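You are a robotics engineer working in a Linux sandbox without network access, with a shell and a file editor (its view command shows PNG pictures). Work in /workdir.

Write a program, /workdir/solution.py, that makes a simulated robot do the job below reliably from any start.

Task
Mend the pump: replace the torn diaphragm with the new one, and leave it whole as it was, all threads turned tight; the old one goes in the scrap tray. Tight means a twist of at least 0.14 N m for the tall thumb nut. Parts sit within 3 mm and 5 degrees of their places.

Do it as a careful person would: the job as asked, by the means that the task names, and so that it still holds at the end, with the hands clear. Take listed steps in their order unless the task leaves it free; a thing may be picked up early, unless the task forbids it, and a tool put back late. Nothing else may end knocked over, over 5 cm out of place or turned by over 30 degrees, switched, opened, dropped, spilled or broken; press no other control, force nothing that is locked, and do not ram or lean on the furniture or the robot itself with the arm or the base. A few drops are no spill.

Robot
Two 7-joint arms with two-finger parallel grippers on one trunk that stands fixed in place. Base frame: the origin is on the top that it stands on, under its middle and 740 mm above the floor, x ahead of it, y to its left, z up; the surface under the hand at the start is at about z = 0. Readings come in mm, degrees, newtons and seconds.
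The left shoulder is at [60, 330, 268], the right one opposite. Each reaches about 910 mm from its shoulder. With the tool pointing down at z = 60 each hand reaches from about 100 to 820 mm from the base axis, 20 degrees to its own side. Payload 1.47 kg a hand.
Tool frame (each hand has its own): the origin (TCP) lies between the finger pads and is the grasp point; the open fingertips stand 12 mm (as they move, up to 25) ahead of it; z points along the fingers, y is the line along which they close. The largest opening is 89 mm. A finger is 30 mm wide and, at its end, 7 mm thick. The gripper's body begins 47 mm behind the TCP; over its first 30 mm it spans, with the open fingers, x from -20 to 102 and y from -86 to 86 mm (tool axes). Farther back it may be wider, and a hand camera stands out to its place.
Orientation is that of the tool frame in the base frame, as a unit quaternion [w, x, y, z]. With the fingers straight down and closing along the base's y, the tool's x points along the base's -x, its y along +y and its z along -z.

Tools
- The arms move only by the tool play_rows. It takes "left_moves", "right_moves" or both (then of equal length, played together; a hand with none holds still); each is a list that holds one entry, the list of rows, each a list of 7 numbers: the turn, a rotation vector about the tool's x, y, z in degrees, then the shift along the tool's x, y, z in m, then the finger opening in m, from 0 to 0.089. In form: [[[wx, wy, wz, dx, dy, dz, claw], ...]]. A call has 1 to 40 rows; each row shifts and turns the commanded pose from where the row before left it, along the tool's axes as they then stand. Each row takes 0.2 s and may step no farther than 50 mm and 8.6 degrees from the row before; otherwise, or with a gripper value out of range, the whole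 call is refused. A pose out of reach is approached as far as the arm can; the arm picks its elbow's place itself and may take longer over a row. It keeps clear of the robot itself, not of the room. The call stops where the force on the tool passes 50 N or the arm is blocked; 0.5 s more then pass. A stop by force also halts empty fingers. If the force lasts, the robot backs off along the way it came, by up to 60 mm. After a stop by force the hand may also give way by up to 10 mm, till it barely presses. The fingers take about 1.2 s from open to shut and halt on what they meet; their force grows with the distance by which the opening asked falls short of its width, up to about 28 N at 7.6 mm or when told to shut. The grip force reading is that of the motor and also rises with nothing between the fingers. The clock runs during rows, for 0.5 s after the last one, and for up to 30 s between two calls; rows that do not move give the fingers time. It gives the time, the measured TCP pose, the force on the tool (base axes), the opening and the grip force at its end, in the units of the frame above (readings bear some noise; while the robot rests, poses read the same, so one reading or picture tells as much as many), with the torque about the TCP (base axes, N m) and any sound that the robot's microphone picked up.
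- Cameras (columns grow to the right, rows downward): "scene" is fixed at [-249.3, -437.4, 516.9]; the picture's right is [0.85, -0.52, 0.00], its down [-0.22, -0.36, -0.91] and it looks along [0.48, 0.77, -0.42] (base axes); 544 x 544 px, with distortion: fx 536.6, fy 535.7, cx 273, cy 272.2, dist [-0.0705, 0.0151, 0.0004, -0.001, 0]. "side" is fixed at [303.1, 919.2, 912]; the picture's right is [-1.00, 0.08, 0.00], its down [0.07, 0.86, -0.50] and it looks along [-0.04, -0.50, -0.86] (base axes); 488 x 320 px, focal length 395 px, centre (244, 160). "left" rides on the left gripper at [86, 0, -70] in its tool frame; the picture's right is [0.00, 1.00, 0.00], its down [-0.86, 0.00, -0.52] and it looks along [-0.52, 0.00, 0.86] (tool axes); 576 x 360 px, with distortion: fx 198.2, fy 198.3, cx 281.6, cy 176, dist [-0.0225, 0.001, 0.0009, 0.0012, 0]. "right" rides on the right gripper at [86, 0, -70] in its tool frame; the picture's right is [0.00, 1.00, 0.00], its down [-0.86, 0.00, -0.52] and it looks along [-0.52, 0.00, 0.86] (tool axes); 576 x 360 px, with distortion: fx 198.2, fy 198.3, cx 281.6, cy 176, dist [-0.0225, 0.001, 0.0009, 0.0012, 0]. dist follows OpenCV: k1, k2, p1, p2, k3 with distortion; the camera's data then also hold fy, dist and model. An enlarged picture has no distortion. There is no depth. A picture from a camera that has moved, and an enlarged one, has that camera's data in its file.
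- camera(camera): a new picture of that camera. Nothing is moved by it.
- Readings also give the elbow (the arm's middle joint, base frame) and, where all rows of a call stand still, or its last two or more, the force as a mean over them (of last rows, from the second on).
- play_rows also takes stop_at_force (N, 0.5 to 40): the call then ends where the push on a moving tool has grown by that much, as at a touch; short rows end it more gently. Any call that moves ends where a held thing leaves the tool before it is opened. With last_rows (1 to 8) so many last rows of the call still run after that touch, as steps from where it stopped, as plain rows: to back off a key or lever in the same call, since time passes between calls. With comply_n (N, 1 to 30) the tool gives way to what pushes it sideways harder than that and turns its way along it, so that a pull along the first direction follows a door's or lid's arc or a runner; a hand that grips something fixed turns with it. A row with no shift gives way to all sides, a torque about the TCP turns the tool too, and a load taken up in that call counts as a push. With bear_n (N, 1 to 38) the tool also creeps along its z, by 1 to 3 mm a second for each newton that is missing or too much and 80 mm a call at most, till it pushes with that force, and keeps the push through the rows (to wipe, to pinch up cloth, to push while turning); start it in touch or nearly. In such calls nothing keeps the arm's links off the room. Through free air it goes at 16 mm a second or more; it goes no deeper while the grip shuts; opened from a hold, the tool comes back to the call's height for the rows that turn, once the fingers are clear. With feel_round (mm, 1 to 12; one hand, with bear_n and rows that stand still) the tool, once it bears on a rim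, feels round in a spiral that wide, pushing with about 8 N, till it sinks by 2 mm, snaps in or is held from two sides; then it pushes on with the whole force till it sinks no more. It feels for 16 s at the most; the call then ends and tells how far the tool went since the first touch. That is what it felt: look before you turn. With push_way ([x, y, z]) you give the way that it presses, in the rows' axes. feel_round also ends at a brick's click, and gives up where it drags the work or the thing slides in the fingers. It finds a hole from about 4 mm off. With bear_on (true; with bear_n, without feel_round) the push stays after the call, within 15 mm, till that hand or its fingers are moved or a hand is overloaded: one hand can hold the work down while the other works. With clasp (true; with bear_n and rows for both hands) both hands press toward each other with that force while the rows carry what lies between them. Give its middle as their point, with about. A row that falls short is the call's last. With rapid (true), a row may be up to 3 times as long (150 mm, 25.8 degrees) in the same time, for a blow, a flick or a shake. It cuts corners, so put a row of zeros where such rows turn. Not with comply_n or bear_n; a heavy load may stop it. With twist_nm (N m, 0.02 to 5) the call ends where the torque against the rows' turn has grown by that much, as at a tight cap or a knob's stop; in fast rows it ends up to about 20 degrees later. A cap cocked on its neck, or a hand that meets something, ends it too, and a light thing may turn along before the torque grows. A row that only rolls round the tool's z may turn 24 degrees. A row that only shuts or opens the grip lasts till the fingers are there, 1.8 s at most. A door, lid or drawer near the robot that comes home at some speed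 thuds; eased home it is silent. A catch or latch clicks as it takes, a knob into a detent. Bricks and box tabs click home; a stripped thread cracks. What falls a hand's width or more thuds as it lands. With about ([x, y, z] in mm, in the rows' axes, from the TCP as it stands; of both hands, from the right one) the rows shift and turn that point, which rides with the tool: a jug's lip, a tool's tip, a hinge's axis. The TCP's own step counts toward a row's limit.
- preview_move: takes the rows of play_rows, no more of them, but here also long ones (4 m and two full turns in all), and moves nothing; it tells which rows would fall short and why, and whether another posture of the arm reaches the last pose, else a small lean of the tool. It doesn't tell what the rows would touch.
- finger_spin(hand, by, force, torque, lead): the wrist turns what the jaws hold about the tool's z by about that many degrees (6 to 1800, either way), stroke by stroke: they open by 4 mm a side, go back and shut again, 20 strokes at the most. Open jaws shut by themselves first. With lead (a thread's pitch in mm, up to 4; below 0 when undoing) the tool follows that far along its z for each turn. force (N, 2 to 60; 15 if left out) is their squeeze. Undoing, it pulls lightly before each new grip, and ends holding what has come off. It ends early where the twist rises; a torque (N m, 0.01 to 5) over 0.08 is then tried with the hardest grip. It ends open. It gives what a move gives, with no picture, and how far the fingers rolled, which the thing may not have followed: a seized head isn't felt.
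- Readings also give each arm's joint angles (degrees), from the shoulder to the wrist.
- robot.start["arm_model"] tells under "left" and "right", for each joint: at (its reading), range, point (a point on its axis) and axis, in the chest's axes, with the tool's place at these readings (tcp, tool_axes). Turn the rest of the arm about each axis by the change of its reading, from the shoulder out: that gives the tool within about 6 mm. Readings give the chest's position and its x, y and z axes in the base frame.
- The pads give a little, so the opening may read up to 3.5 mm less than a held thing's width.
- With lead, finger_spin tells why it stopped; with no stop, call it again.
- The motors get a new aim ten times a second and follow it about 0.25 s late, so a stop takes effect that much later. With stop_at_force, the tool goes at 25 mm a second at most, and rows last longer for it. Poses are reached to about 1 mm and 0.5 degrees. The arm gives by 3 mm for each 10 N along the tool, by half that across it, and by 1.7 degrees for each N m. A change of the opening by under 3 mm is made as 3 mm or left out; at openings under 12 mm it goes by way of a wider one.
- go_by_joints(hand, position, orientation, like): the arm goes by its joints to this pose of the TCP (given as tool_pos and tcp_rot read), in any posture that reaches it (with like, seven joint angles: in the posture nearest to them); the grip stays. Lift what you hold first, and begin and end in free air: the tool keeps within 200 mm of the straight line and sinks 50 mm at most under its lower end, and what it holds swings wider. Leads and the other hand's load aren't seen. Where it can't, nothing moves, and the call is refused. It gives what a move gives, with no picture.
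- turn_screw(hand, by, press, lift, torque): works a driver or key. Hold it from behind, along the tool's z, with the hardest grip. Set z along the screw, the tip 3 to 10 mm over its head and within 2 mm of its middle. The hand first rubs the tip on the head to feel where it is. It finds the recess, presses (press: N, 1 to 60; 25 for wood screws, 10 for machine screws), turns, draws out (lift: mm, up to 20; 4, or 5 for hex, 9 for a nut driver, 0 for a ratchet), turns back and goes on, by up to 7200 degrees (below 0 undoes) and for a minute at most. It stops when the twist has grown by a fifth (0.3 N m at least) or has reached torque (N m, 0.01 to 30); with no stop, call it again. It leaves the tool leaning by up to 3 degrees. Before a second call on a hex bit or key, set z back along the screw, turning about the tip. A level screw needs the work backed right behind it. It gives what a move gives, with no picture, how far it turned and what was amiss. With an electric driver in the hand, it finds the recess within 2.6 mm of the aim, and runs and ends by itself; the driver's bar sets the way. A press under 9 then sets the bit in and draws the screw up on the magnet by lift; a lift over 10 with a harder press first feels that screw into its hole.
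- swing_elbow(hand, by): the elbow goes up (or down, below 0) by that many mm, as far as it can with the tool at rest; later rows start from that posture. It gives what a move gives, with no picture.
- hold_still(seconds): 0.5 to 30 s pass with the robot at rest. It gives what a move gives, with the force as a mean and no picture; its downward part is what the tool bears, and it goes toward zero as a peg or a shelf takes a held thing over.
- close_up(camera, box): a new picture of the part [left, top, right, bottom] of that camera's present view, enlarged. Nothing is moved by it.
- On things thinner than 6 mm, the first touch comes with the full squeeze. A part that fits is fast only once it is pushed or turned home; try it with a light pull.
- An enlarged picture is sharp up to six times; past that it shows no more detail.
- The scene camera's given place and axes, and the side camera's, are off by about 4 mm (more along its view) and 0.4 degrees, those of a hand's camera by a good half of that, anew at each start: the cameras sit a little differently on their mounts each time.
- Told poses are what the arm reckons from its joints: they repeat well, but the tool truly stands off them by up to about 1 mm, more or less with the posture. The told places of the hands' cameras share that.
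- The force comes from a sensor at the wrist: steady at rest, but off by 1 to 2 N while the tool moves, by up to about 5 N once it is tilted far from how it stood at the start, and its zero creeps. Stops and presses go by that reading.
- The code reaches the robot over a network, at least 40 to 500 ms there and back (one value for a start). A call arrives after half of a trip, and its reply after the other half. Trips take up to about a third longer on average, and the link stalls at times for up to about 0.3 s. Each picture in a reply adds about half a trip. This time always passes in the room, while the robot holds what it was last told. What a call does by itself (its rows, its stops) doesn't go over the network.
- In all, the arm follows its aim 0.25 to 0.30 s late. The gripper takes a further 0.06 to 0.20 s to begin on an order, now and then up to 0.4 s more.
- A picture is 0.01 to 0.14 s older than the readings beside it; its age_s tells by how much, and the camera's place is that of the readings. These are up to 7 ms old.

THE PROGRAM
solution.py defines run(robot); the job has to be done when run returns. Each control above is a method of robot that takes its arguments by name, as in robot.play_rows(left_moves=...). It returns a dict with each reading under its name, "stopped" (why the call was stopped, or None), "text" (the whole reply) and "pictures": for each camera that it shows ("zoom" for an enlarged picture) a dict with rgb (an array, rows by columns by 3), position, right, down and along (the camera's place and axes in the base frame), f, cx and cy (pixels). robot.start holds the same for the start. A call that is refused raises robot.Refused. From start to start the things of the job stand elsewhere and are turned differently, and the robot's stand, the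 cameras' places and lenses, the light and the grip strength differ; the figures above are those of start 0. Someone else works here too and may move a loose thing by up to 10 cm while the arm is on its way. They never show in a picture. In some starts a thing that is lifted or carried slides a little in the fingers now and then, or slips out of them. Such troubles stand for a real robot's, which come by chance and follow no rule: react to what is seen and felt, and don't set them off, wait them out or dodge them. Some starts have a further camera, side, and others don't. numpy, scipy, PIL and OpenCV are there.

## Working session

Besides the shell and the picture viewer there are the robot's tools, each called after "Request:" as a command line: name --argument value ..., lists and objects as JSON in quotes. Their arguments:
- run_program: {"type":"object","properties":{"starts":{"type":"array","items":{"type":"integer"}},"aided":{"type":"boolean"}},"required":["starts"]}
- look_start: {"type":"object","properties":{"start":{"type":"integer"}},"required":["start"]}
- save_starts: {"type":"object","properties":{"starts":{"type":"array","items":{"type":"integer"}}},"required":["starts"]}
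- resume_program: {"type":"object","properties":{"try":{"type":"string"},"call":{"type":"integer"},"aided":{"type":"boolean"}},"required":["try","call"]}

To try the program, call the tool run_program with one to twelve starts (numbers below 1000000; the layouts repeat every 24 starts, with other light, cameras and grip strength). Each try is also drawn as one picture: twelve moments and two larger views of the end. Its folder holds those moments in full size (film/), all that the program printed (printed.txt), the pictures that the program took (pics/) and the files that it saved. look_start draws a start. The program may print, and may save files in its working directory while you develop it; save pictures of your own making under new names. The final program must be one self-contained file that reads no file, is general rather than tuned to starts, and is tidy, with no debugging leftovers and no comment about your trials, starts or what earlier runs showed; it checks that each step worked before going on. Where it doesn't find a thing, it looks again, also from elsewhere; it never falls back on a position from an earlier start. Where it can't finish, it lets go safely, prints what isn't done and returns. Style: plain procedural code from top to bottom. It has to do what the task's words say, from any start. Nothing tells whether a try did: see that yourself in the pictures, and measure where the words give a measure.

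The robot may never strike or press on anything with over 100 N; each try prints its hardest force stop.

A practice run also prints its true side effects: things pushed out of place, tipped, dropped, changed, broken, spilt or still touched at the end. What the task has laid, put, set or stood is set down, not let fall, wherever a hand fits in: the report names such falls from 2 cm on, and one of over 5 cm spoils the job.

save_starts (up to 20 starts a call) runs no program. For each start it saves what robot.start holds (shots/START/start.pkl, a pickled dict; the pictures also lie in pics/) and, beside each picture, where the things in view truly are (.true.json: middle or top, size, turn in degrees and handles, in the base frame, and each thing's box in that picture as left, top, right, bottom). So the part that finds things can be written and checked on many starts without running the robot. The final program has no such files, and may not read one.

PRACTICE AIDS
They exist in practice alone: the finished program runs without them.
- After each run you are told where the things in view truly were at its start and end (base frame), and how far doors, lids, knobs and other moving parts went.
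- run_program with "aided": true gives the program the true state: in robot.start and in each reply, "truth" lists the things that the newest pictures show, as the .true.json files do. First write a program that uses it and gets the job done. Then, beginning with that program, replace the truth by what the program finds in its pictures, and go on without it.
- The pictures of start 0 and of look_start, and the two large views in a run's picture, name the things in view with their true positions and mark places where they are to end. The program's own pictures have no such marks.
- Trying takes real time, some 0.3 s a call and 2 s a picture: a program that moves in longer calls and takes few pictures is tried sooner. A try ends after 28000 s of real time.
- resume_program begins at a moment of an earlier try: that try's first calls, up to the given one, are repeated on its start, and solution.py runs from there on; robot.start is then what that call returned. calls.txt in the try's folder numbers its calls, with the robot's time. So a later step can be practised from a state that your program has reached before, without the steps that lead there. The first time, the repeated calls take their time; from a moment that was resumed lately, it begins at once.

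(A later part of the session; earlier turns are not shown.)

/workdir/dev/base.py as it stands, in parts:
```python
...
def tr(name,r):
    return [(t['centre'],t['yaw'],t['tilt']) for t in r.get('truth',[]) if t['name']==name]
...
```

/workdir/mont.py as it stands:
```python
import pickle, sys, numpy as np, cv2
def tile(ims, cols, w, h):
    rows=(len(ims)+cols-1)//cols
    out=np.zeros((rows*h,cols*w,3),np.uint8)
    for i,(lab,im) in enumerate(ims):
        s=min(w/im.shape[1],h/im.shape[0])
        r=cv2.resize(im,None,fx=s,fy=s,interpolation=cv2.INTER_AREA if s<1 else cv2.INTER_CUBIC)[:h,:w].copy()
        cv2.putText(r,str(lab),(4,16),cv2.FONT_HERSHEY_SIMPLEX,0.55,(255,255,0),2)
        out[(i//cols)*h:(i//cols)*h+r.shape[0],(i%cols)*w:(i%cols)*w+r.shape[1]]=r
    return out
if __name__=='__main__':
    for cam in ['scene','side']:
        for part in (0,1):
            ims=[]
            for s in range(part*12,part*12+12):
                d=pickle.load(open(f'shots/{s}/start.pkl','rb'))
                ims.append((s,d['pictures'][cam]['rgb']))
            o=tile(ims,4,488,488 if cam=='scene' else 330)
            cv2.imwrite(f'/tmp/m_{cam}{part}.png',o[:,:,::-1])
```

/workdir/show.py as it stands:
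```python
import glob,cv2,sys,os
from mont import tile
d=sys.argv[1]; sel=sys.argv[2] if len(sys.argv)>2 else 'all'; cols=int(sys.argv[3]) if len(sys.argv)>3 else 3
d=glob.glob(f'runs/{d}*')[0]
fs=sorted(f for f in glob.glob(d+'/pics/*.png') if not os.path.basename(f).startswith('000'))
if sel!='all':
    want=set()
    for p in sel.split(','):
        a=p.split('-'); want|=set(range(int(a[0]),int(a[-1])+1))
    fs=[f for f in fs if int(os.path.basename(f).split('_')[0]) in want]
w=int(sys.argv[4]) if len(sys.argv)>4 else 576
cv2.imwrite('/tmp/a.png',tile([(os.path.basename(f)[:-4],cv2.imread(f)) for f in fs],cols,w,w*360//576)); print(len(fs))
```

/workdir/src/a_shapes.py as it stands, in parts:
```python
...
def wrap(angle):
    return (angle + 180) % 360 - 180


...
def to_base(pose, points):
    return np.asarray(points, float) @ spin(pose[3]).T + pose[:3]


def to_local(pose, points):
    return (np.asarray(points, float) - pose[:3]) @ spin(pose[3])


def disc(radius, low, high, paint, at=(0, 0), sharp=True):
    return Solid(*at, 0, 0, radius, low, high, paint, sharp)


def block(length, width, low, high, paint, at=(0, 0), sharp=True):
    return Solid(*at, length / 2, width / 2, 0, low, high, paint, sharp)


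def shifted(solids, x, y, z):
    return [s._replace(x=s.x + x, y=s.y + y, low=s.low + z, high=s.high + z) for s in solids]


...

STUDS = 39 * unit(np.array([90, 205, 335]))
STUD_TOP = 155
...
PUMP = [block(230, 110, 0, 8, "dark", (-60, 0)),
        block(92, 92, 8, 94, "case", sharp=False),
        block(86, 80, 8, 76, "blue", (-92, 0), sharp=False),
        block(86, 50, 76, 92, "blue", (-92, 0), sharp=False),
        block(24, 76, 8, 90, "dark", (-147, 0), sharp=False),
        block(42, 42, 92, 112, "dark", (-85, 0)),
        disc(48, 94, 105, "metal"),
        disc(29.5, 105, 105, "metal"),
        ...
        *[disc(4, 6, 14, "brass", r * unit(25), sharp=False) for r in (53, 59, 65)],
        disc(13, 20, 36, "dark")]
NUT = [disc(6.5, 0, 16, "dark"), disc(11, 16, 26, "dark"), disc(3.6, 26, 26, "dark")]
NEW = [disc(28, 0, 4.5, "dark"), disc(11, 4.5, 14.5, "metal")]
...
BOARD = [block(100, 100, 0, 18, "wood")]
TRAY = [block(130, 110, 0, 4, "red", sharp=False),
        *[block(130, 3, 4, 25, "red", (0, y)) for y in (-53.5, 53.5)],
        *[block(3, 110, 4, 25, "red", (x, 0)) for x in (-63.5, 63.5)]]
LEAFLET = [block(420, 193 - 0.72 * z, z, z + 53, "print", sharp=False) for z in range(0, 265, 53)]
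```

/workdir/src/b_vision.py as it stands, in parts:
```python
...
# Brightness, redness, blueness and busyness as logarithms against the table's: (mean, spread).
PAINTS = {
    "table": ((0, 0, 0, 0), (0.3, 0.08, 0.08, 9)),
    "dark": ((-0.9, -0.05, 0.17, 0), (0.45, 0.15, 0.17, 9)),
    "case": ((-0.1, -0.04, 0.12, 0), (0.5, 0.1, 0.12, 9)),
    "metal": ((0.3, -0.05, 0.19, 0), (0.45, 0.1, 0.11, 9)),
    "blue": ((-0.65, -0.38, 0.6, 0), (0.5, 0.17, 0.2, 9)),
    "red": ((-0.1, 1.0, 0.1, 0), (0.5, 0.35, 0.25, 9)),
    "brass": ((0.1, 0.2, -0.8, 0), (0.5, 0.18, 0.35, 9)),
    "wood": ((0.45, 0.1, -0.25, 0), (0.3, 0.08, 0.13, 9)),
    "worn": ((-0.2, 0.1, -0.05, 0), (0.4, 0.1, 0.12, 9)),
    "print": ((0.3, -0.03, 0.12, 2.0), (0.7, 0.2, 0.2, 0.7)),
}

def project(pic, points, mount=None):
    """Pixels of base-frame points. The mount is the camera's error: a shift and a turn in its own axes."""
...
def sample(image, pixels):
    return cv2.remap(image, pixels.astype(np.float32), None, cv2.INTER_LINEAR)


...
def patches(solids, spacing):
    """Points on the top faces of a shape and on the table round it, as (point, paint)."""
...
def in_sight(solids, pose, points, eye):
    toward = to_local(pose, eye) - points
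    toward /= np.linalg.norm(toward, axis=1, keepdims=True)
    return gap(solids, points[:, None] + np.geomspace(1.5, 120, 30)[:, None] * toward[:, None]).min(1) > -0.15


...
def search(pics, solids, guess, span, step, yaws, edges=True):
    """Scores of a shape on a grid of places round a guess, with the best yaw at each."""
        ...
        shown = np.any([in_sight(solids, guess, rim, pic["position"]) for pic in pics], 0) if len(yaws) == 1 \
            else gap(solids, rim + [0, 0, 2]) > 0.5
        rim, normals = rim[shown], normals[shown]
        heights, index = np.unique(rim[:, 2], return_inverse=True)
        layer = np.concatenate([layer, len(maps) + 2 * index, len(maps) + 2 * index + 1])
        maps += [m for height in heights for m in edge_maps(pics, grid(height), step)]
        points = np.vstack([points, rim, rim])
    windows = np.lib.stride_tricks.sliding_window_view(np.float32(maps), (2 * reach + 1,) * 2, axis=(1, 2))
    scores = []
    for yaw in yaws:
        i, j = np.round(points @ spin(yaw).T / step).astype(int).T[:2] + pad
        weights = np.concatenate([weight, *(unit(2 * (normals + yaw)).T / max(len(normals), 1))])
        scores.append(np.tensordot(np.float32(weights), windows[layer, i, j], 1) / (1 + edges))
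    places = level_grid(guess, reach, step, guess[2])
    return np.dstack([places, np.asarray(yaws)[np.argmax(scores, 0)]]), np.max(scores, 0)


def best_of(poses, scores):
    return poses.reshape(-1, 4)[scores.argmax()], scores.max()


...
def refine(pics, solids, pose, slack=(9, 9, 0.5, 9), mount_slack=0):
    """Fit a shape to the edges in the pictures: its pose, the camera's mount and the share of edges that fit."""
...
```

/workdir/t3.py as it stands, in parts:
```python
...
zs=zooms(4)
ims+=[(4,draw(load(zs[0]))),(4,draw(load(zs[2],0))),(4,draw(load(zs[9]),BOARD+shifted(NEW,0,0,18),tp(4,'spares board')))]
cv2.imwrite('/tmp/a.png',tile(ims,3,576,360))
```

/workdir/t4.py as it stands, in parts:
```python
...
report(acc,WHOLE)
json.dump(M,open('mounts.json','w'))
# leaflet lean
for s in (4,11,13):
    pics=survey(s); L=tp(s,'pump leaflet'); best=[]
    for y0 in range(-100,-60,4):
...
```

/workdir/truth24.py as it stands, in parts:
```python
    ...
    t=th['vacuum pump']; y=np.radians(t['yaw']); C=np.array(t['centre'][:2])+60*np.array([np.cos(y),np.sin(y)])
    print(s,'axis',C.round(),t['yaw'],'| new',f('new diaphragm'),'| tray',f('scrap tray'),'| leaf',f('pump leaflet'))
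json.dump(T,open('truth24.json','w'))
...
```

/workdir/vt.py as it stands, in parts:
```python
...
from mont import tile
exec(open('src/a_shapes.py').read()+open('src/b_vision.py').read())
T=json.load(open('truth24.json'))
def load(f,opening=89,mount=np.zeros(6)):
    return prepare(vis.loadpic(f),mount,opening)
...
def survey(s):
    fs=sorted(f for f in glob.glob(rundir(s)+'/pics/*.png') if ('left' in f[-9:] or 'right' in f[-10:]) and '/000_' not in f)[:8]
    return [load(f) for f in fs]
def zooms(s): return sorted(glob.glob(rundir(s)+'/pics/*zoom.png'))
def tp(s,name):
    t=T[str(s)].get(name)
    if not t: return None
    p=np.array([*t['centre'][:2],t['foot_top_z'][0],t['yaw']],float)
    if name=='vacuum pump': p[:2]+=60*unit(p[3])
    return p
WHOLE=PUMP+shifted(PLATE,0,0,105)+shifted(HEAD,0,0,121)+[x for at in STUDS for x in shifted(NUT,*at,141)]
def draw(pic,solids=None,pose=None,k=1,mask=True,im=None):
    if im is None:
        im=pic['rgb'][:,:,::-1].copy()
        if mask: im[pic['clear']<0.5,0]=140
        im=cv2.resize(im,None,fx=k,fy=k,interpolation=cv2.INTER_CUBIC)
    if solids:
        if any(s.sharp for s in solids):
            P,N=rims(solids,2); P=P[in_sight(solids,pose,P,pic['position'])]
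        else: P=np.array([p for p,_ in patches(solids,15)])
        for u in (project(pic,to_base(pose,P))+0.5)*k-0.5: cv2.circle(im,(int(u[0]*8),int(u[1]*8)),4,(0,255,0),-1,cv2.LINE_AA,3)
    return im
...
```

```bash
cd /workdir && python3 - <<'E'
s=open('src/a_shapes.py').read()
s=s.replace("STUDS = 39 *","STUDS = 39.2 *").replace('block(42, 42, 92, 112, "dark", (-85, 0))','block(43, 43, 90, 112, "dark", (-86, 0))').replace('block(92, 92, 8, 94,','block(92, 92, 8, 90,').replace('disc(48, 94, 105','disc(48, 90, 105').replace('block(86, 50, 76, 92,','block(86, 50, 76, 90,')
s=s.replace('disc(13, 20, 36, "dark")]','disc(12.6, 21, 35, "dark")]').replace('NUT = [disc(6.5, 0, 16, "dark"), disc(11, 16, 26, "dark"), disc(3.6, 26, 26, "dark")]','NUT = [disc(6.7, 0, 16.5, "dark"), disc(10.8, 16.5, 26, "dark"), disc(3.4, 26, 26, "dark")]')
s=s[:s.index('LEAFLET')]+'''LEAFLET = [block(420, 193, 0, 3, None, sharp=False),
           *[block(420, 156 - 0.566 * z, z, z + 33, "print", (0, 0.283 * z - 18), False) for z in range(3, 265, 33)]]
'''
open('src/a_shapes.py','w').write(s)
E
cat > t5.py <<'E'
from vt import *
M=json.load(open('mounts.json')); acc={}
def add(tag,pics,solids,pose):
    size = max(np.hypot(abs(s.x) + s.half_x, abs(s.y) + s.half_y) + s.radius for s in solids)
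    mk=patches(solids,max(size/25,2.5)); P=np.array([p for p,_ in mk]); N=np.array([n for _,n in mk])
    for p in pics:
        u=project(p,to_base(pose,P))[None]; ok=(sample(p['clear'],u)[0]>0.99)&in_sight(solids,pose,P+[0,0,.3],p['position']); c=sample(p['colour'],u)[0]
        for n,z in set(zip(N,P[:,2])): acc.setdefault((tag,str(n),z if n!='print' else 0),[]).append(c[ok&(N==n)&(P[:,2]==z)])
for s in range(24):
    pics=survey(s); zs=zooms(s)
    add('S',pics,WHOLE,tp(s,'vacuum pump')); add('Z',[load(f,mount=np.array(M[str(s)][1])) for f in zs[6:9]],WHOLE,np.array(M[str(s)][0]))
    for n,m in(('scrap tray',TRAY),('pump leaflet',LEAFLET),('spares board',BOARD+shifted(NEW,0,0,18))):
        if tp(s,n) is not None:
            add('S'+n[:3],pics,m,tp(s,n))
            if n!='pump leaflet': add('Z'+n[:3],[load(f) for f in zs[9:]],m,tp(s,n))
for k,v in sorted(acc.items()):
    v=np.vstack(v)
    if len(v)>30: q=np.percentile(v,[16,50,84],axis=0); print(k[0],k[1],k[2],len(v),q[1],(q[2]-q[0])/2)
E
python3 t5.py
```

```text
S blue 76.0 4611 [-0.74 -0.29  0.41  0.92] [0.15 0.07 0.06 0.54]
S blue 90.0 3755 [-0.6  -0.2   0.33  1.21] [0.26 0.06 0.06 0.41]
S brass 135.0 409 [-0.03  0.07 -0.25  1.21] [0.2  0.05 0.17 0.52]
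S case 90.0 335 [-0.3  -0.05  0.08  1.23] [0.26 0.02 0.03 0.42]
S dark 8.0 10988 [-1.2  -0.03  0.09  1.6 ] [0.44 0.04 0.07 0.45]
S dark 90.0 4017 [-0.53 -0.19  0.31  1.6 ] [0.39 0.09 0.11 0.41]
S dark 112.0 3613 [-0.74 -0.04  0.12  1.07] [0.2  0.02 0.02 0.5 ]
S dark 156.0 1269 [-0.63 -0.04  0.11  1.74] [0.27 0.01 0.02 0.35]
S dark 167.0 2102 [-0.78 -0.04  0.11  1.86] [0.38 0.03 0.04 0.37]
S metal 141.0 10904 [ 0.02 -0.06  0.11  1.36] [0.19 0.01 0.02 0.55]
S red 141.0 136 [-0.05  0.25  0.08  0.96] [0.16 0.17 0.03 0.47]
Spum print 0 72253 [ 0.23 -0.03  0.06  1.3 ] [0.36 0.02 0.03 0.65]
Sscr red 4.0 113803 [-0.52  0.93 -0.03  0.42] [0.13 0.07 0.03 0.75]
Sscr red 25.0 16069 [-0.54  0.67 -0.03  1.19] [0.22 0.33 0.03 0.51]
Sspa dark 22.5 17549 [-0.79 -0.02  0.07  2.17] [0.51 0.05 0.09 0.33]
Sspa metal 32.5 3510 [ 0.25 -0.04  0.1   2.32] [0.32 0.03 0.04 0.41]
Sspa wood 18.0 71841 [ 0.24  0.05 -0.13  1.58] [0.11 0.03 0.05 0.55]
Z blue 76.0 1704 [-0.7  -0.3   0.41  1.64] [0.24 0.11 0.09 0.55]
Z blue 90.0 1160 [-0.74 -0.16  0.3   1.36] [0.23 0.11 0.14 0.62]
Z brass 135.0 212 [ 0.18  0.06 -0.54  1.97] [0.24 0.07 0.2  0.33]
Z case 90.0 125 [ 0.03 -0.05  0.09  0.35] [0.23 0.01 0.02 0.53]
Z dark 8.0 2235 [-0.9  -0.05  0.13  1.3 ] [0.36 0.06 0.09 0.56]
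Z dark 90.0 1094 [-0.37 -0.21  0.34  1.34] [0.44 0.1  0.12 0.75]
Z dark 112.0 1434 [-0.8  -0.02  0.1   0.02] [0.1  0.01 0.02 0.41]
Z dark 156.0 648 [-0.61 -0.04  0.11  1.03] [0.18 0.01 0.02 0.92]
Z dark 167.0 1080 [-0.83 -0.04  0.12  1.25] [0.6  0.02 0.03 0.98]
Z metal 141.0 5981 [ 0.15 -0.05  0.1  -0.38] [0.14 0.01 0.02 0.81]
Z red 141.0 72 [-0.26  0.98  0.03  1.34] [0.12 0.18 0.05 0.44]
Zscr red 4.0 15225 [-0.33  0.78  0.02  0.09] [0.14 0.09 0.03 0.29]
Zscr red 25.0 1980 [-0.47  0.84 -0.02  1.92] [0.33 0.47 0.04 0.38]
Zspa dark 22.5 2802 [-1.03 -0.05  0.14  1.66] [0.16 0.02 0.01 0.8 ]
Zspa metal 32.5 518 [ 0.11 -0.04  0.11  1.29] [0.12 0.01 0.01 1.29]
Zspa wood 18.0 10579 [ 0.17  0.04 -0.13 -0.01] [0.08 0.03 0.04 0.7 ]
```

```bash
cd /workdir && python3 - <<'E'
s=open('src/a_shapes.py').read()
s=s.replace('block(86, 80, 8, 76, "blue", (-92, 0)','block(98, 82, 8, 76, "blue", (-96, 0)').replace('block(86, 50, 76, 90, "blue", (-92, 0)','block(98, 56, 76, 90, "blue", (-96, 0)').replace('block(24, 76, 8, 90, "dark", (-147, 0)','block(24, 76, 8, 90, "dark", (-157, 0)')
open('src/a_shapes.py','w').write(s)
s=open('src/b_vision.py').read()
i=s.index('PAINTS = {'); j=s.index('}',i)
s=s[:i]+'''PAINTS = {
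    "table": ((0, 0, 0, 0), (0.25, 0.04, 0.04, 9)),
    "dark": ((-0.85, -0.04, 0.11, 1), (0.35, 0.06, 0.07, 9)),
    "case": ((-0.15, -0.05, 0.09, 1), (0.3, 0.04, 0.05, 9)),
    "metal": ((0.2, -0.05, 0.1, 1), (0.35, 0.04, 0.045, 9)),
    "blue": ((-0.7, -0.27, 0.38, 1), (0.3, 0.1, 0.11, 9)),
    "red": ((-0.35, 0.87, 0, 1), (0.35, 0.25, 0.1, 9)),
    "brass": ((0.1, 0.1, -0.6, 1), (0.45, 0.12, 0.25, 9)),
    "wood": ((0.22, 0.05, -0.14, 1), (0.18, 0.04, 0.06, 9)),
    "worn": ((-0.3, 0.08, -0.03, 1), (0.3, 0.05, 0.06, 9)),
    "print": ((0.23, -0.03, 0.06, 1.5), (0.4, 0.06, 0.07, 0.55)),
'''+s[j:]
open('src/b_vision.py','w').write(s)
E
cat > t6.py <<'E'
from vt import *
for s in range(24):
    pics=survey(s); out=f'{s:2d}'
    t=time.time()
    for n,m,yaws,step in(('vacuum pump',WHOLE,range(0,360,10),10),('scrap tray',TRAY,range(0,180,15),10),('spares board',BOARD+shifted(NEW,0,0,18),range(0,90,15),6),('pump leaflet',LEAFLET,range(0,360,6),14)):
        P,Sc=search(pics,m,np.array([100,0,0,0.]),800,step,yaws,False); p,sc=best_of(P,Sc)
        far=np.linalg.norm(P[...,:2]-p[:2],axis=-1)>120; tr=tp(s,n)
        per=len(yaws)*yaws.step
        out+=f' | {n[:5]} {sc:.2f}/{Sc[far].max():.2f} '+(f'e{np.linalg.norm(p[:2]-tr[:2]):4.0f} {(p[3]-tr[3]+per/2)%per-per/2:4.0f}' if tr is not None else f'{p[[0,1,3]].astype(int)}')
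    print(out,round(time.time()-t,1))
E
python3 t6.py
```

```text
 0 | vacuu 0.26/0.10 e   0    1 | scrap 0.52/0.02 e   7    8 | spare 0.43/0.06 e   3   -6 | pump  0.36/0.27 e  31    0 0.9
 1 | vacuu 0.38/0.19 e  10   -8 | scrap 0.46/0.04 e  11   10 | spare 0.40/0.10 e   3   -6 | pump  0.50/0.41 e  39    3 0.8
 2 | vacuu 0.37/0.18 e   3   -6 | scrap 0.61/0.08 e   3   -5 | spare 0.48/0.13 e   3    6 | pump  0.35/0.33 [-138   84  300] 0.8
 3 | vacuu 0.34/0.11 e   6    7 | scrap 0.52/0.04 e   5  -13 | spare 0.48/0.09 e   4   -2 | pump  0.42/0.34 e  24    1 0.8
 4 | vacuu 0.32/0.11 e   2    4 | scrap 0.55/0.04 e   7    6 | spare 0.43/0.10 e   5    6 | pump  0.48/0.39 e   5    3 0.8
 5 | vacuu 0.33/0.21 e   3    0 | scrap 0.54/0.06 e   1    0 | spare 0.49/0.09 e   2   -6 | pump  0.42/0.39 [-194 -308  108] 0.8
 6 | vacuu 0.39/0.14 e   5   -3 | scrap 0.55/0.05 e   8    4 | spare 0.31/0.07 e   9   -1 | pump  0.41/0.36 e  29   -1 0.8
 7 | vacuu 0.34/0.17 e   6   -3 | scrap 0.58/0.05 e   3    0 | spare 0.51/0.11 [256 222   0] | pump  0.30/0.28 [-180 -252  234] 0.8
 8 | vacuu 0.33/0.14 e   8   -2 | scrap 0.54/0.05 e   3    2 | spare 0.31/0.08 e   4   -7 | pump  0.47/0.37 e  11    0 0.8
 9 | vacuu 0.37/0.10 e   5   -4 | scrap 0.47/0.02 e   2    3 | spare 0.10/0.08 [-164   12   15] | pump  0.39/0.31 e  12   -3 0.8
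10 | vacuu 0.44/0.14 e   3    1 | scrap 0.44/0.05 [ 10 580  45] | spare 0.34/0.09 e   2    6 | pump  0.46/0.38 e  28 -176 0.8
11 | vacuu 0.41/0.14 e   3    0 | scrap 0.58/0.05 e   7   -7 | spare 0.39/0.08 e   2    2 | pump  0.44/0.36 e   6    0 0.8
12 | vacuu 0.27/0.10 e   2    1 | scrap 0.47/-0.00 e   5   -1 | spare 0.46/0.05 e   3    2 | pump  0.45/0.38 e  38    0 0.8
13 | vacuu 0.34/0.14 e   3    2 | scrap 0.54/0.04 e   5   -4 | spare 0.44/0.09 e   1   -2 | pump  0.50/0.44 e  35 -174 0.8
14 | vacuu 0.31/0.15 e   5   -2 | scrap 0.40/0.03 [100 640  90] | spare 0.18/0.09 e   3    9 | pump  0.46/0.39 e   6    0 0.9
15 | vacuu 0.34/0.20 e   7   -4 | scrap 0.59/0.04 [ 130 -490   45] | spare 0.60/0.10 e   2    8 | pump  0.43/0.35 [-236 -266  216] 0.8
16 | vacuu 0.39/0.22 e   5    4 | scrap 0.63/0.05 e   7   -2 | spare 0.53/0.09 e   2   12 | pump  0.32/0.30 [-194 -308  216] 0.8
17 | vacuu 0.35/0.14 e   6   -7 | scrap 0.53/0.05 e   6   -5 | spare 0.38/0.10 e   5    1 | pump  0.50/0.38 e  13    3 0.8
18 | vacuu 0.29/0.10 e   8   -5 | scrap 0.45/0.01 e   1   -7 | spare 0.17/0.07 [-176   24   60] | pump  0.37/0.31 e  19   -3 1.0
19 | vacuu 0.30/0.15 e   1   -4 | scrap 0.53/0.01 e   2    5 | spare 0.13/0.06 [-248   -6   30] | pump  0.38/0.29 e   5    1 0.9
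20 | vacuu 0.30/0.11 e   3    1 | scrap 0.46/0.00 e   5   -5 | spare 0.26/0.07 e   3    2 | pump  0.39/0.30 e   4    1 1.0
21 | vacuu 0.36/0.20 e   5    1 | scrap 0.59/0.05 e   4   -8 | spare 0.59/0.09 e   5    7 | pump  0.43/0.37 [-124 -336  264] 0.9
22 | vacuu 0.39/0.16 e   6   -3 | scrap 0.51/0.05 e   3   -6 | spare 0.37/0.07 e   5    4 | pump  0.46/0.36 e  13    2 1.0
23 | vacuu 0.21/0.10 e   4   -3 | scrap 0.45/0.00 [460 610  30] | spare 0.49/0.07 e   4    0 | pump  0.39/0.31 e  12   -3 0.9
```

```bash
cd /workdir && python3 - <<'E'
s=open('src/a_shapes.py').read()
s=s[:s.index('LEAFLET')]+'''LEAFLET = [block(420, 193, 0, 3, None),
           *[block(420, 156 - 0.566 * z, z, z + 33, "print", (0, 0.283 * z - 18), False) for z in range(3, 232, 33)],
           block(420, 3, 262, 265, None, (0, 54)),
           *[block(30, 30, z, z, "plain", (x, 0.566 * z - 96), False) for z in (69, 135, 201) for x in (-245, 245)],
           block(400, 12, 300, 300, "plain", (0, 74), False)]
'''
open('src/a_shapes.py','w').write(s)
s=open('src/b_vision.py').read()
s=s.replace('''    "print":''','''    "plain": ((0, 0, 0, -0.1), (9, 9, 9, 0.6)),
    "print":''')
open('src/b_vision.py','w').write(s)
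E
cat > t6.py <<'E'
from vt import *
ims=[]
for s in range(24):
    pics=survey(s); out=f'{s:2d}'
    t=time.time(); m=LEAFLET; tr=tp(s,'pump leaflet')
    def show(p): return (f'e{to_local(tr,p[:3])[:2].round()} {wrap(p[3]-tr[3]):4.0f}' if tr is not None else f'{p[[0,1,3]].astype(int)}')
    P,Sc=search(pics,m,np.array([100,0,0,0.]),800,14,range(0,360,6),False); p,sc=best_of(P,Sc); out+=f' {sc:.2f} '+show(p)
    P,Sc=search(pics,m,p,60,4,p[3]+np.arange(-12,12.1,1.5),True); p,sc=best_of(P,Sc); out+=f' | {sc:.2f} '+show(p)
    print(out,round(time.time()-t,1))
    if tr is None: ims+=[(s,draw(q,LEAFLET,p,mask=False)) for q in (pics[0],pics[3],pics[4],pics[7])]
cv2.imwrite('/tmp/a.png',tile(ims,4,440,275))
E
python3 t6.py
```

```text
 0 0.49 e[ 9. 13.]    6 | 0.40 e[4. 2.]    0 0.5
 1 0.55 e[8. 9.]    3 | 0.54 e[ 2. -0.]    0 0.5
 2 0.39 [226 224 258] | 0.26 [218 200 264] 0.5
 3 0.47 e[-16.  -6.]   -5 | 0.45 e[-5.  0.]   -0 0.5
 4 0.51 e[15.  7.]    3 | 0.47 e[2. 1.]    0 0.5
 5 0.46 [-236 -280  246] | 0.23 [-260 -284  249] 0.4
 6 0.46 e[-5. 22.]    5 | 0.41 e[-5.  2.]   -1 0.5
 7 0.40 [240  56 294] | 0.23 [244  60 291] 0.5
 8 0.52 e[11. -3.]    0 | 0.44 e[-5.  1.]    0 0.5
 9 0.46 e[18. 12.]    3 | 0.44 e[-5.  1.]   -2 0.5
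10 0.52 e[ 21. -12.]    4 | 0.43 e[-4. -1.]   -0 0.5
11 0.48 e[-26.  -9.]   -6 | 0.44 e[2. 1.]    0 0.5
12 0.46 e[-2.  2.]    0 | 0.47 e[-2.  2.]    0 0.4
13 0.52 e[-15. -11.]   -6 | 0.46 e[ 3. -1.]    0 0.4
14 0.49 e[-1.  6.]    0 | 0.46 e[7. 4.]    0 0.4
15 0.40 [-208 -266   60] | 0.23 [-224 -274   70] 0.4
16 0.39 [ 72 -42   0] | 0.22 [ 76 -42   0] 0.5
17 0.51 e[6. 9.]    3 | 0.42 e[-3. -0.]    0 0.5
18 0.47 e[-9. -6.]   -3 | 0.45 e[-4. -1.]    0 0.5
19 0.45 e[14. 12.]    1 | 0.46 e[1. 2.]   -0 0.5
20 0.46 e[-8. -6.]    1 | 0.43 e[-5.  2.]    1 0.5
21 0.46 [-124 -336  276] | 0.24 [-124 -328  268] 0.5
22 0.51 e[-18.  -5.]   -4 | 0.44 e[-3.  2.]   -1 0.5
23 0.50 e[20. 10.]    3 | 0.43 e[1. 3.]    0 0.5
```

View /tmp/a.png

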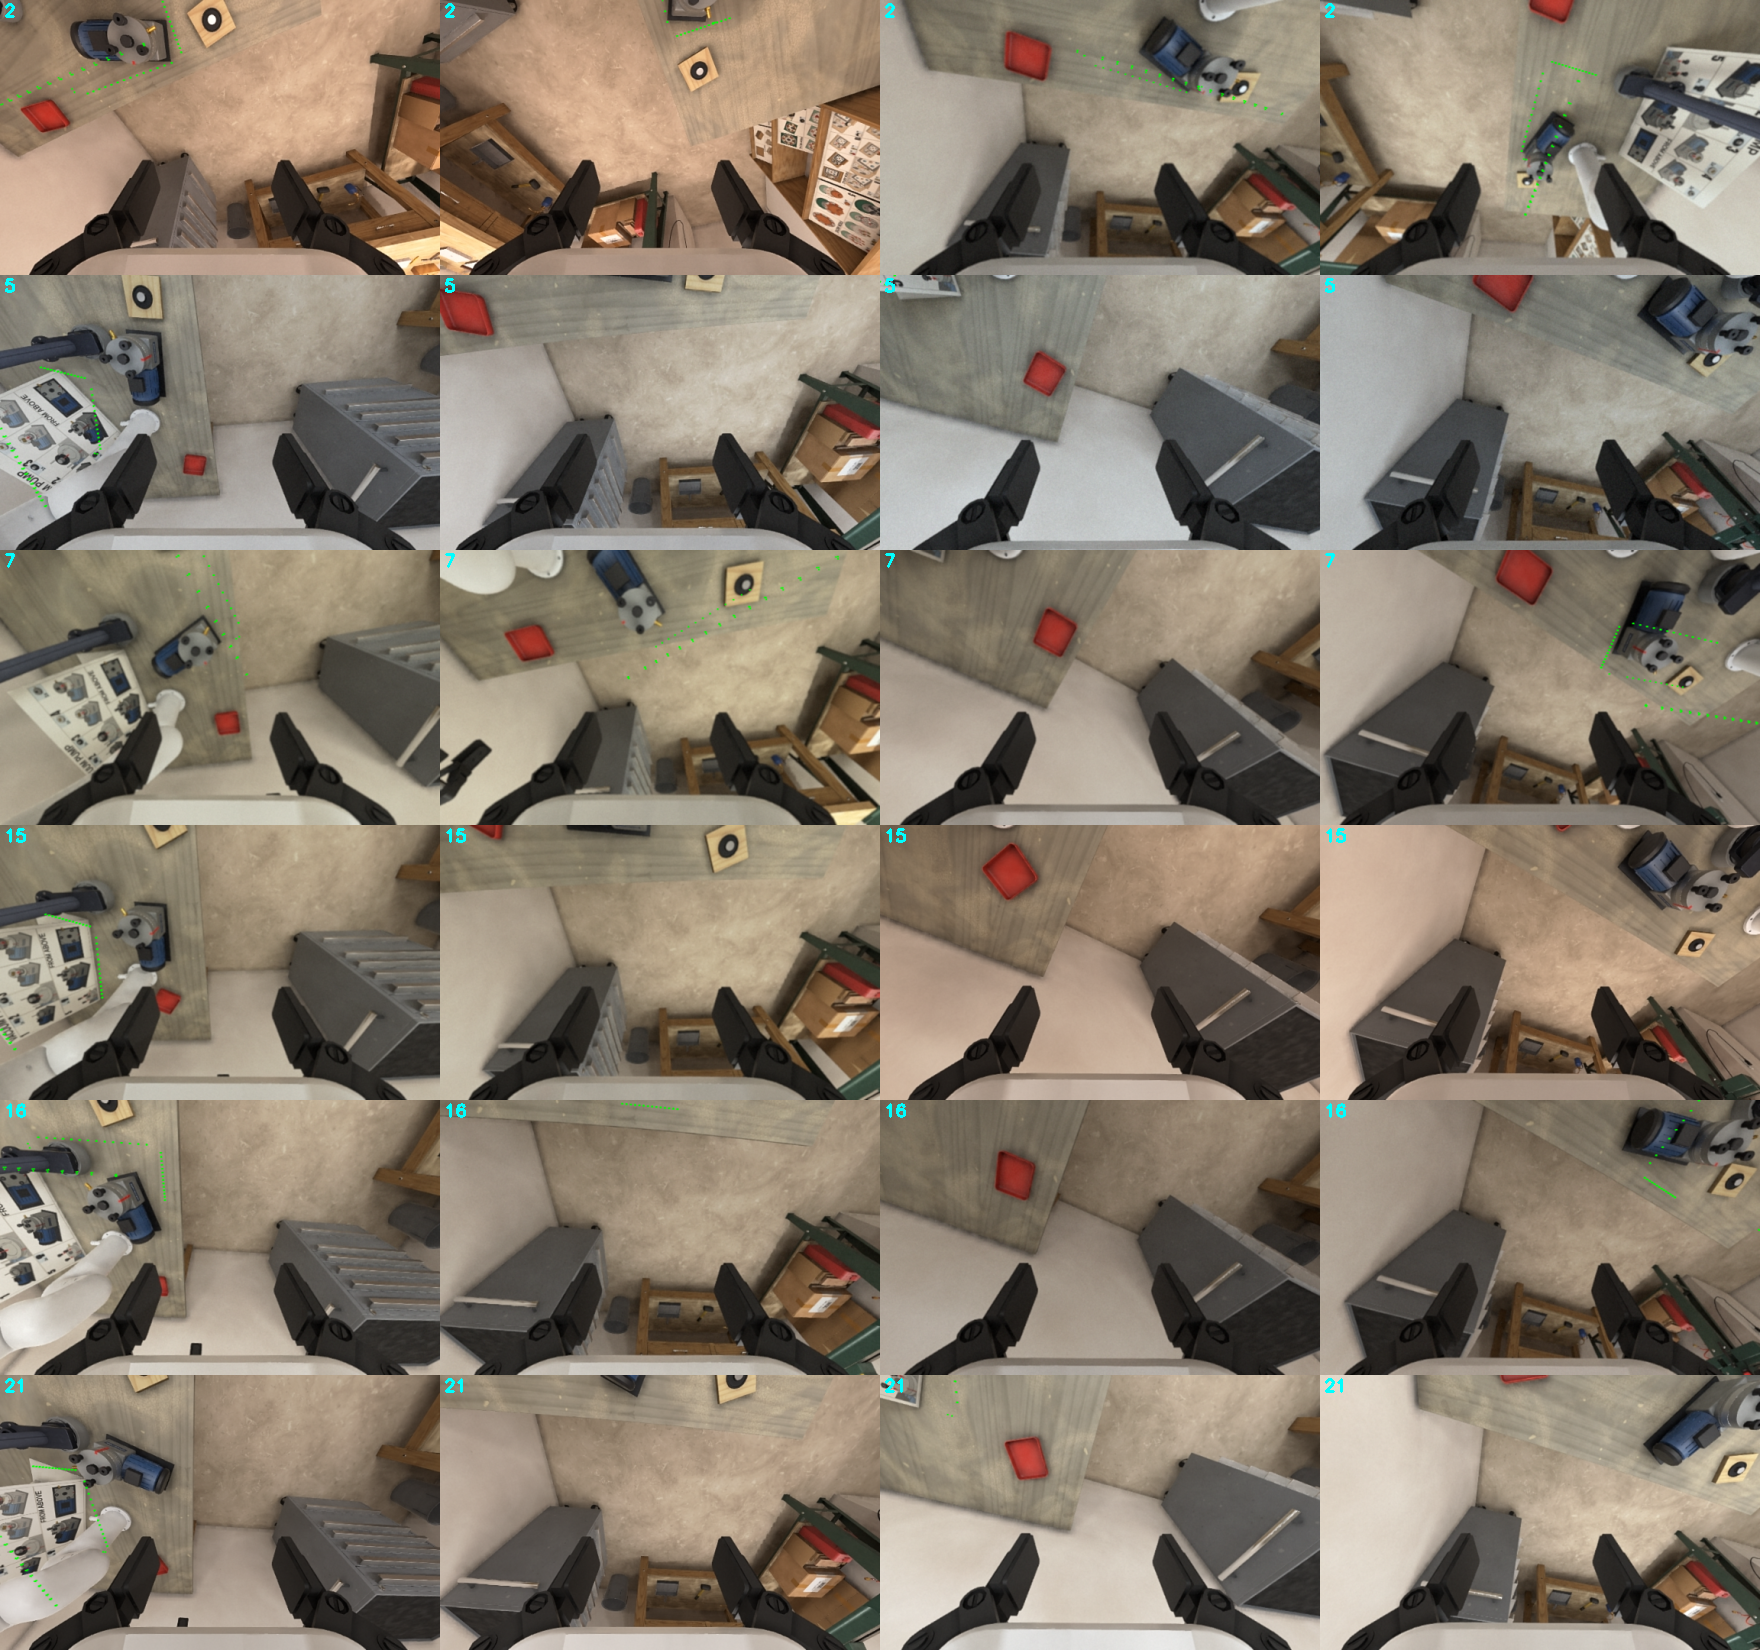

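```bash
cd /workdir && cat >> src/b_vision.py <<'E'


def locate(pics, solids, guess, span, turn):
    """Look for a shape within a span and a turn of a guess: its pose and a score from about 0 to 0.8."""
    size = max(abs(s.x) + s.half_x + s.radius for s in solids)
    step = np.clip(size / 25, 1.5, 3)
    pose, _ = best_of(*search(pics, solids, guess, span, step, guess[3] + np.arange(-turn, turn + 1, 5)))
    pose, score = best_of(*search(pics, solids, pose, 2 * step, 1, pose[3] + np.arange(-6, 7, 1.5) * (turn > 0)))
    return refine(pics, solids, pose, (3, 3, 0.5, 3 * (turn > 0)))[0], score
E
python3 - <<'E'
s=open('/workdir/src/b_vision.py').read()
s=s.replace('''        shown = np.any([in_sight(solids, guess, rim, pic["position"]) for pic in pics], 0) if len(yaws) == 1 \\
            else gap(solids, rim + [0, 0, 2]) > 0.5
''','''        shown = np.any([in_sight(solids, guess, rim, pic["position"]) for pic in pics], 0) if np.ptp(yaws) < 45 \\
            else gap(solids, rim + [0, 0, 2]) > 0.5
''').replace('''    scores = []
    for yaw in yaws:''','''    scores, yaws = [], np.unique(yaws)
    for yaw in yaws:''').replace("np.asarray(yaws)[np.argmax","yaws[np.argmax")
open('/workdir/src/b_vision.py','w').write(s)
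E
cat runs/012_start244/log.txt | grep -v -e turn -e gbj -e fine | cut -c1-150 | sed -n '13,45p'; ls runs/012_start244/pics | grep zoom.png | tr '\n' ' '; ls runs/008_start4/pics | grep zoom.png | tr '\n' ' '; python3 show.py 008_start4 247-400 6 320
```

```text
put t=255.7 p=[545.2, 455.3, 25.4] yaw=10.0 tilt=[-0.35  0.08] F=[0.0, 0.2, 0.7] T=[-0.05, -0.02, 0.02] w=21.6 g=27.5 stopped in row 7 (left hand): th
take t=269.1 p=[317.9, 300.1, 167.4] yaw=6.0 tilt=[0.2  0.58] F=[0.0, 0.4, 0.4] T=[-0.13, -0.06, 0.04] w=26.0 g=27.4 None
lifted t=270.6 p=[319.0, 300.2, 213.2] yaw=5.8 tilt=[-0.11 -0.12] F=[-0.1, -0.1, -2.5] T=[0.01, -0.01, 0.02] w=26.0 g=28.0 None
put t=277.7 p=[120.7, 90.5, 46.5] yaw=-57.5 tilt=[-0.01 -0.26] F=[0.1, 0.0, -2.5] T=[-0.01, 0.0, 0.02] w=26.0 g=27.9 stopped in row 7 (left hand): the
take t=291.7 p=[318.5, 299.4, 146.6] yaw=-83.8 tilt=[0.4 0.1] F=[-0.1, 0.4, 0.5] T=[-0.06, 0.01, 0.01] w=16.0 g=27.4 None
lifted t=293.3 p=[318.2, 300.2, 206.6] yaw=-83.8 tilt=[-0.49  0.14] F=[0.0, 0.3, -2.4] T=[-0.06, 0.01, 0.0] w=16.0 g=27.9 None
put t=302.5 p=[10.7, 149.0, 41.6] yaw=-82.7 tilt=[-0.16 -0.01] F=[-0.4, 0.0, -2.3] T=[-0.01, -0.07, 0.03] w=16.0 g=28.0 stopped in row 8 (left hand): 
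take t=317.9 p=[318.0, 300.1, 131.2] yaw=5.8 tilt=[-0.25  0.33] F=[-0.3, 0.0, 0.8] T=[-0.03, 0.02, 0.02] w=15.3 g=27.6 None
lifted t=319.5 p=[317.5, 300.0, 191.5] yaw=6.3 tilt=[ 0.24 -0.1 ] F=[-0.2, 0.0, 0.1] T=[-0.01, -0.03, 0.01] w=15.3 g=27.5 None
LANDED torn [([250.0, 190.0, 7.0], -83.0, 0)]
take t=342.1 p=[250.2, 189.6, 30.5] yaw=-83.0 tilt=[-0.25  0.07] F=[-0.6, 0.4, 0.3] T=[-0.06, -0.08, 0.03] w=15.3 g=27.7 None
lifted t=343.9 p=[249.3, 190.5, 91.7] yaw=-83.0 tilt=[ 0.01 -0.16] F=[-0.3, 0.3, 0.2] T=[-0.05, -0.02, 0.02] w=15.3 g=27.6 None
LANDED torn [([238.0, 171.0, 7.0], -81.0, 0)]
take t=364.2 p=[238.2, 171.0, 31.2] yaw=-81.1 tilt=[0.3  0.35] F=[-0.3, 0.3, 0.7] T=[-0.04, -0.04, 0.03] w=15.3 g=27.7 None
lifted t=365.9 p=[237.8, 171.6, 90.3] yaw=-80.9 tilt=[ 0.01 -0.16] F=[-0.5, 0.2, -0.1] T=[-0.03, -0.06, 0.03] w=15.3 g=28.1 None
LANDED torn [([256.0, 169.0, 7.0], -87.0, 0)]
take t=386.0 p=[256.4, 168.6, 31.2] yaw=-87.0 tilt=[-0.24 -0.25] F=[-0.1, 0.4, 1.2] T=[-0.03, 0.0, 0.02] w=15.3 g=27.5 None
lifted t=387.6 p=[256.2, 169.7, 91.3] yaw=-87.0 tilt=[0.16 0.  ] F=[-0.1, 0.5, -0.1] T=[-0.09, -0.01, 0.01] w=15.3 g=27.8 None
LANDED torn [([411.0, 227.0, 21.0], -117.0, 31)]
035_zoom.png 075_zoom.png 111_zoom.png 124_zoom.png 130_zoom.png 141_zoom.png 147_zoom.png 159_zoom.png 165_zoom.png 175_zoom.png 177_zoom.png 180_zoom.png 186_zoom.png 195_zoom.png 197_zoom.png 200_zoom.png 207_zoom.png 215_zoom.png 217_zoom.png 220_zoom.png 227_zoom.png 235_zoom.png 237_zoom.png 220_zoom.png 222_zoom.png 225_zoom.png 227_zoom.png 228_zoom.png 233_zoom.png 238_zoom.png 243_zoom.png 247_zoom.png 249_zoom.png 253_zoom.png 255_zoom.png 256_zoom.png 261_zoom.png 265_zoom.png 271_zoom.png 275_zoom.png 278_zoom.png 281_zoom.png 285_zoom.png 288_zoom.png 292_zoom.png 294_zoom.png 299_zoom.png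 305_zoom.png 17
```

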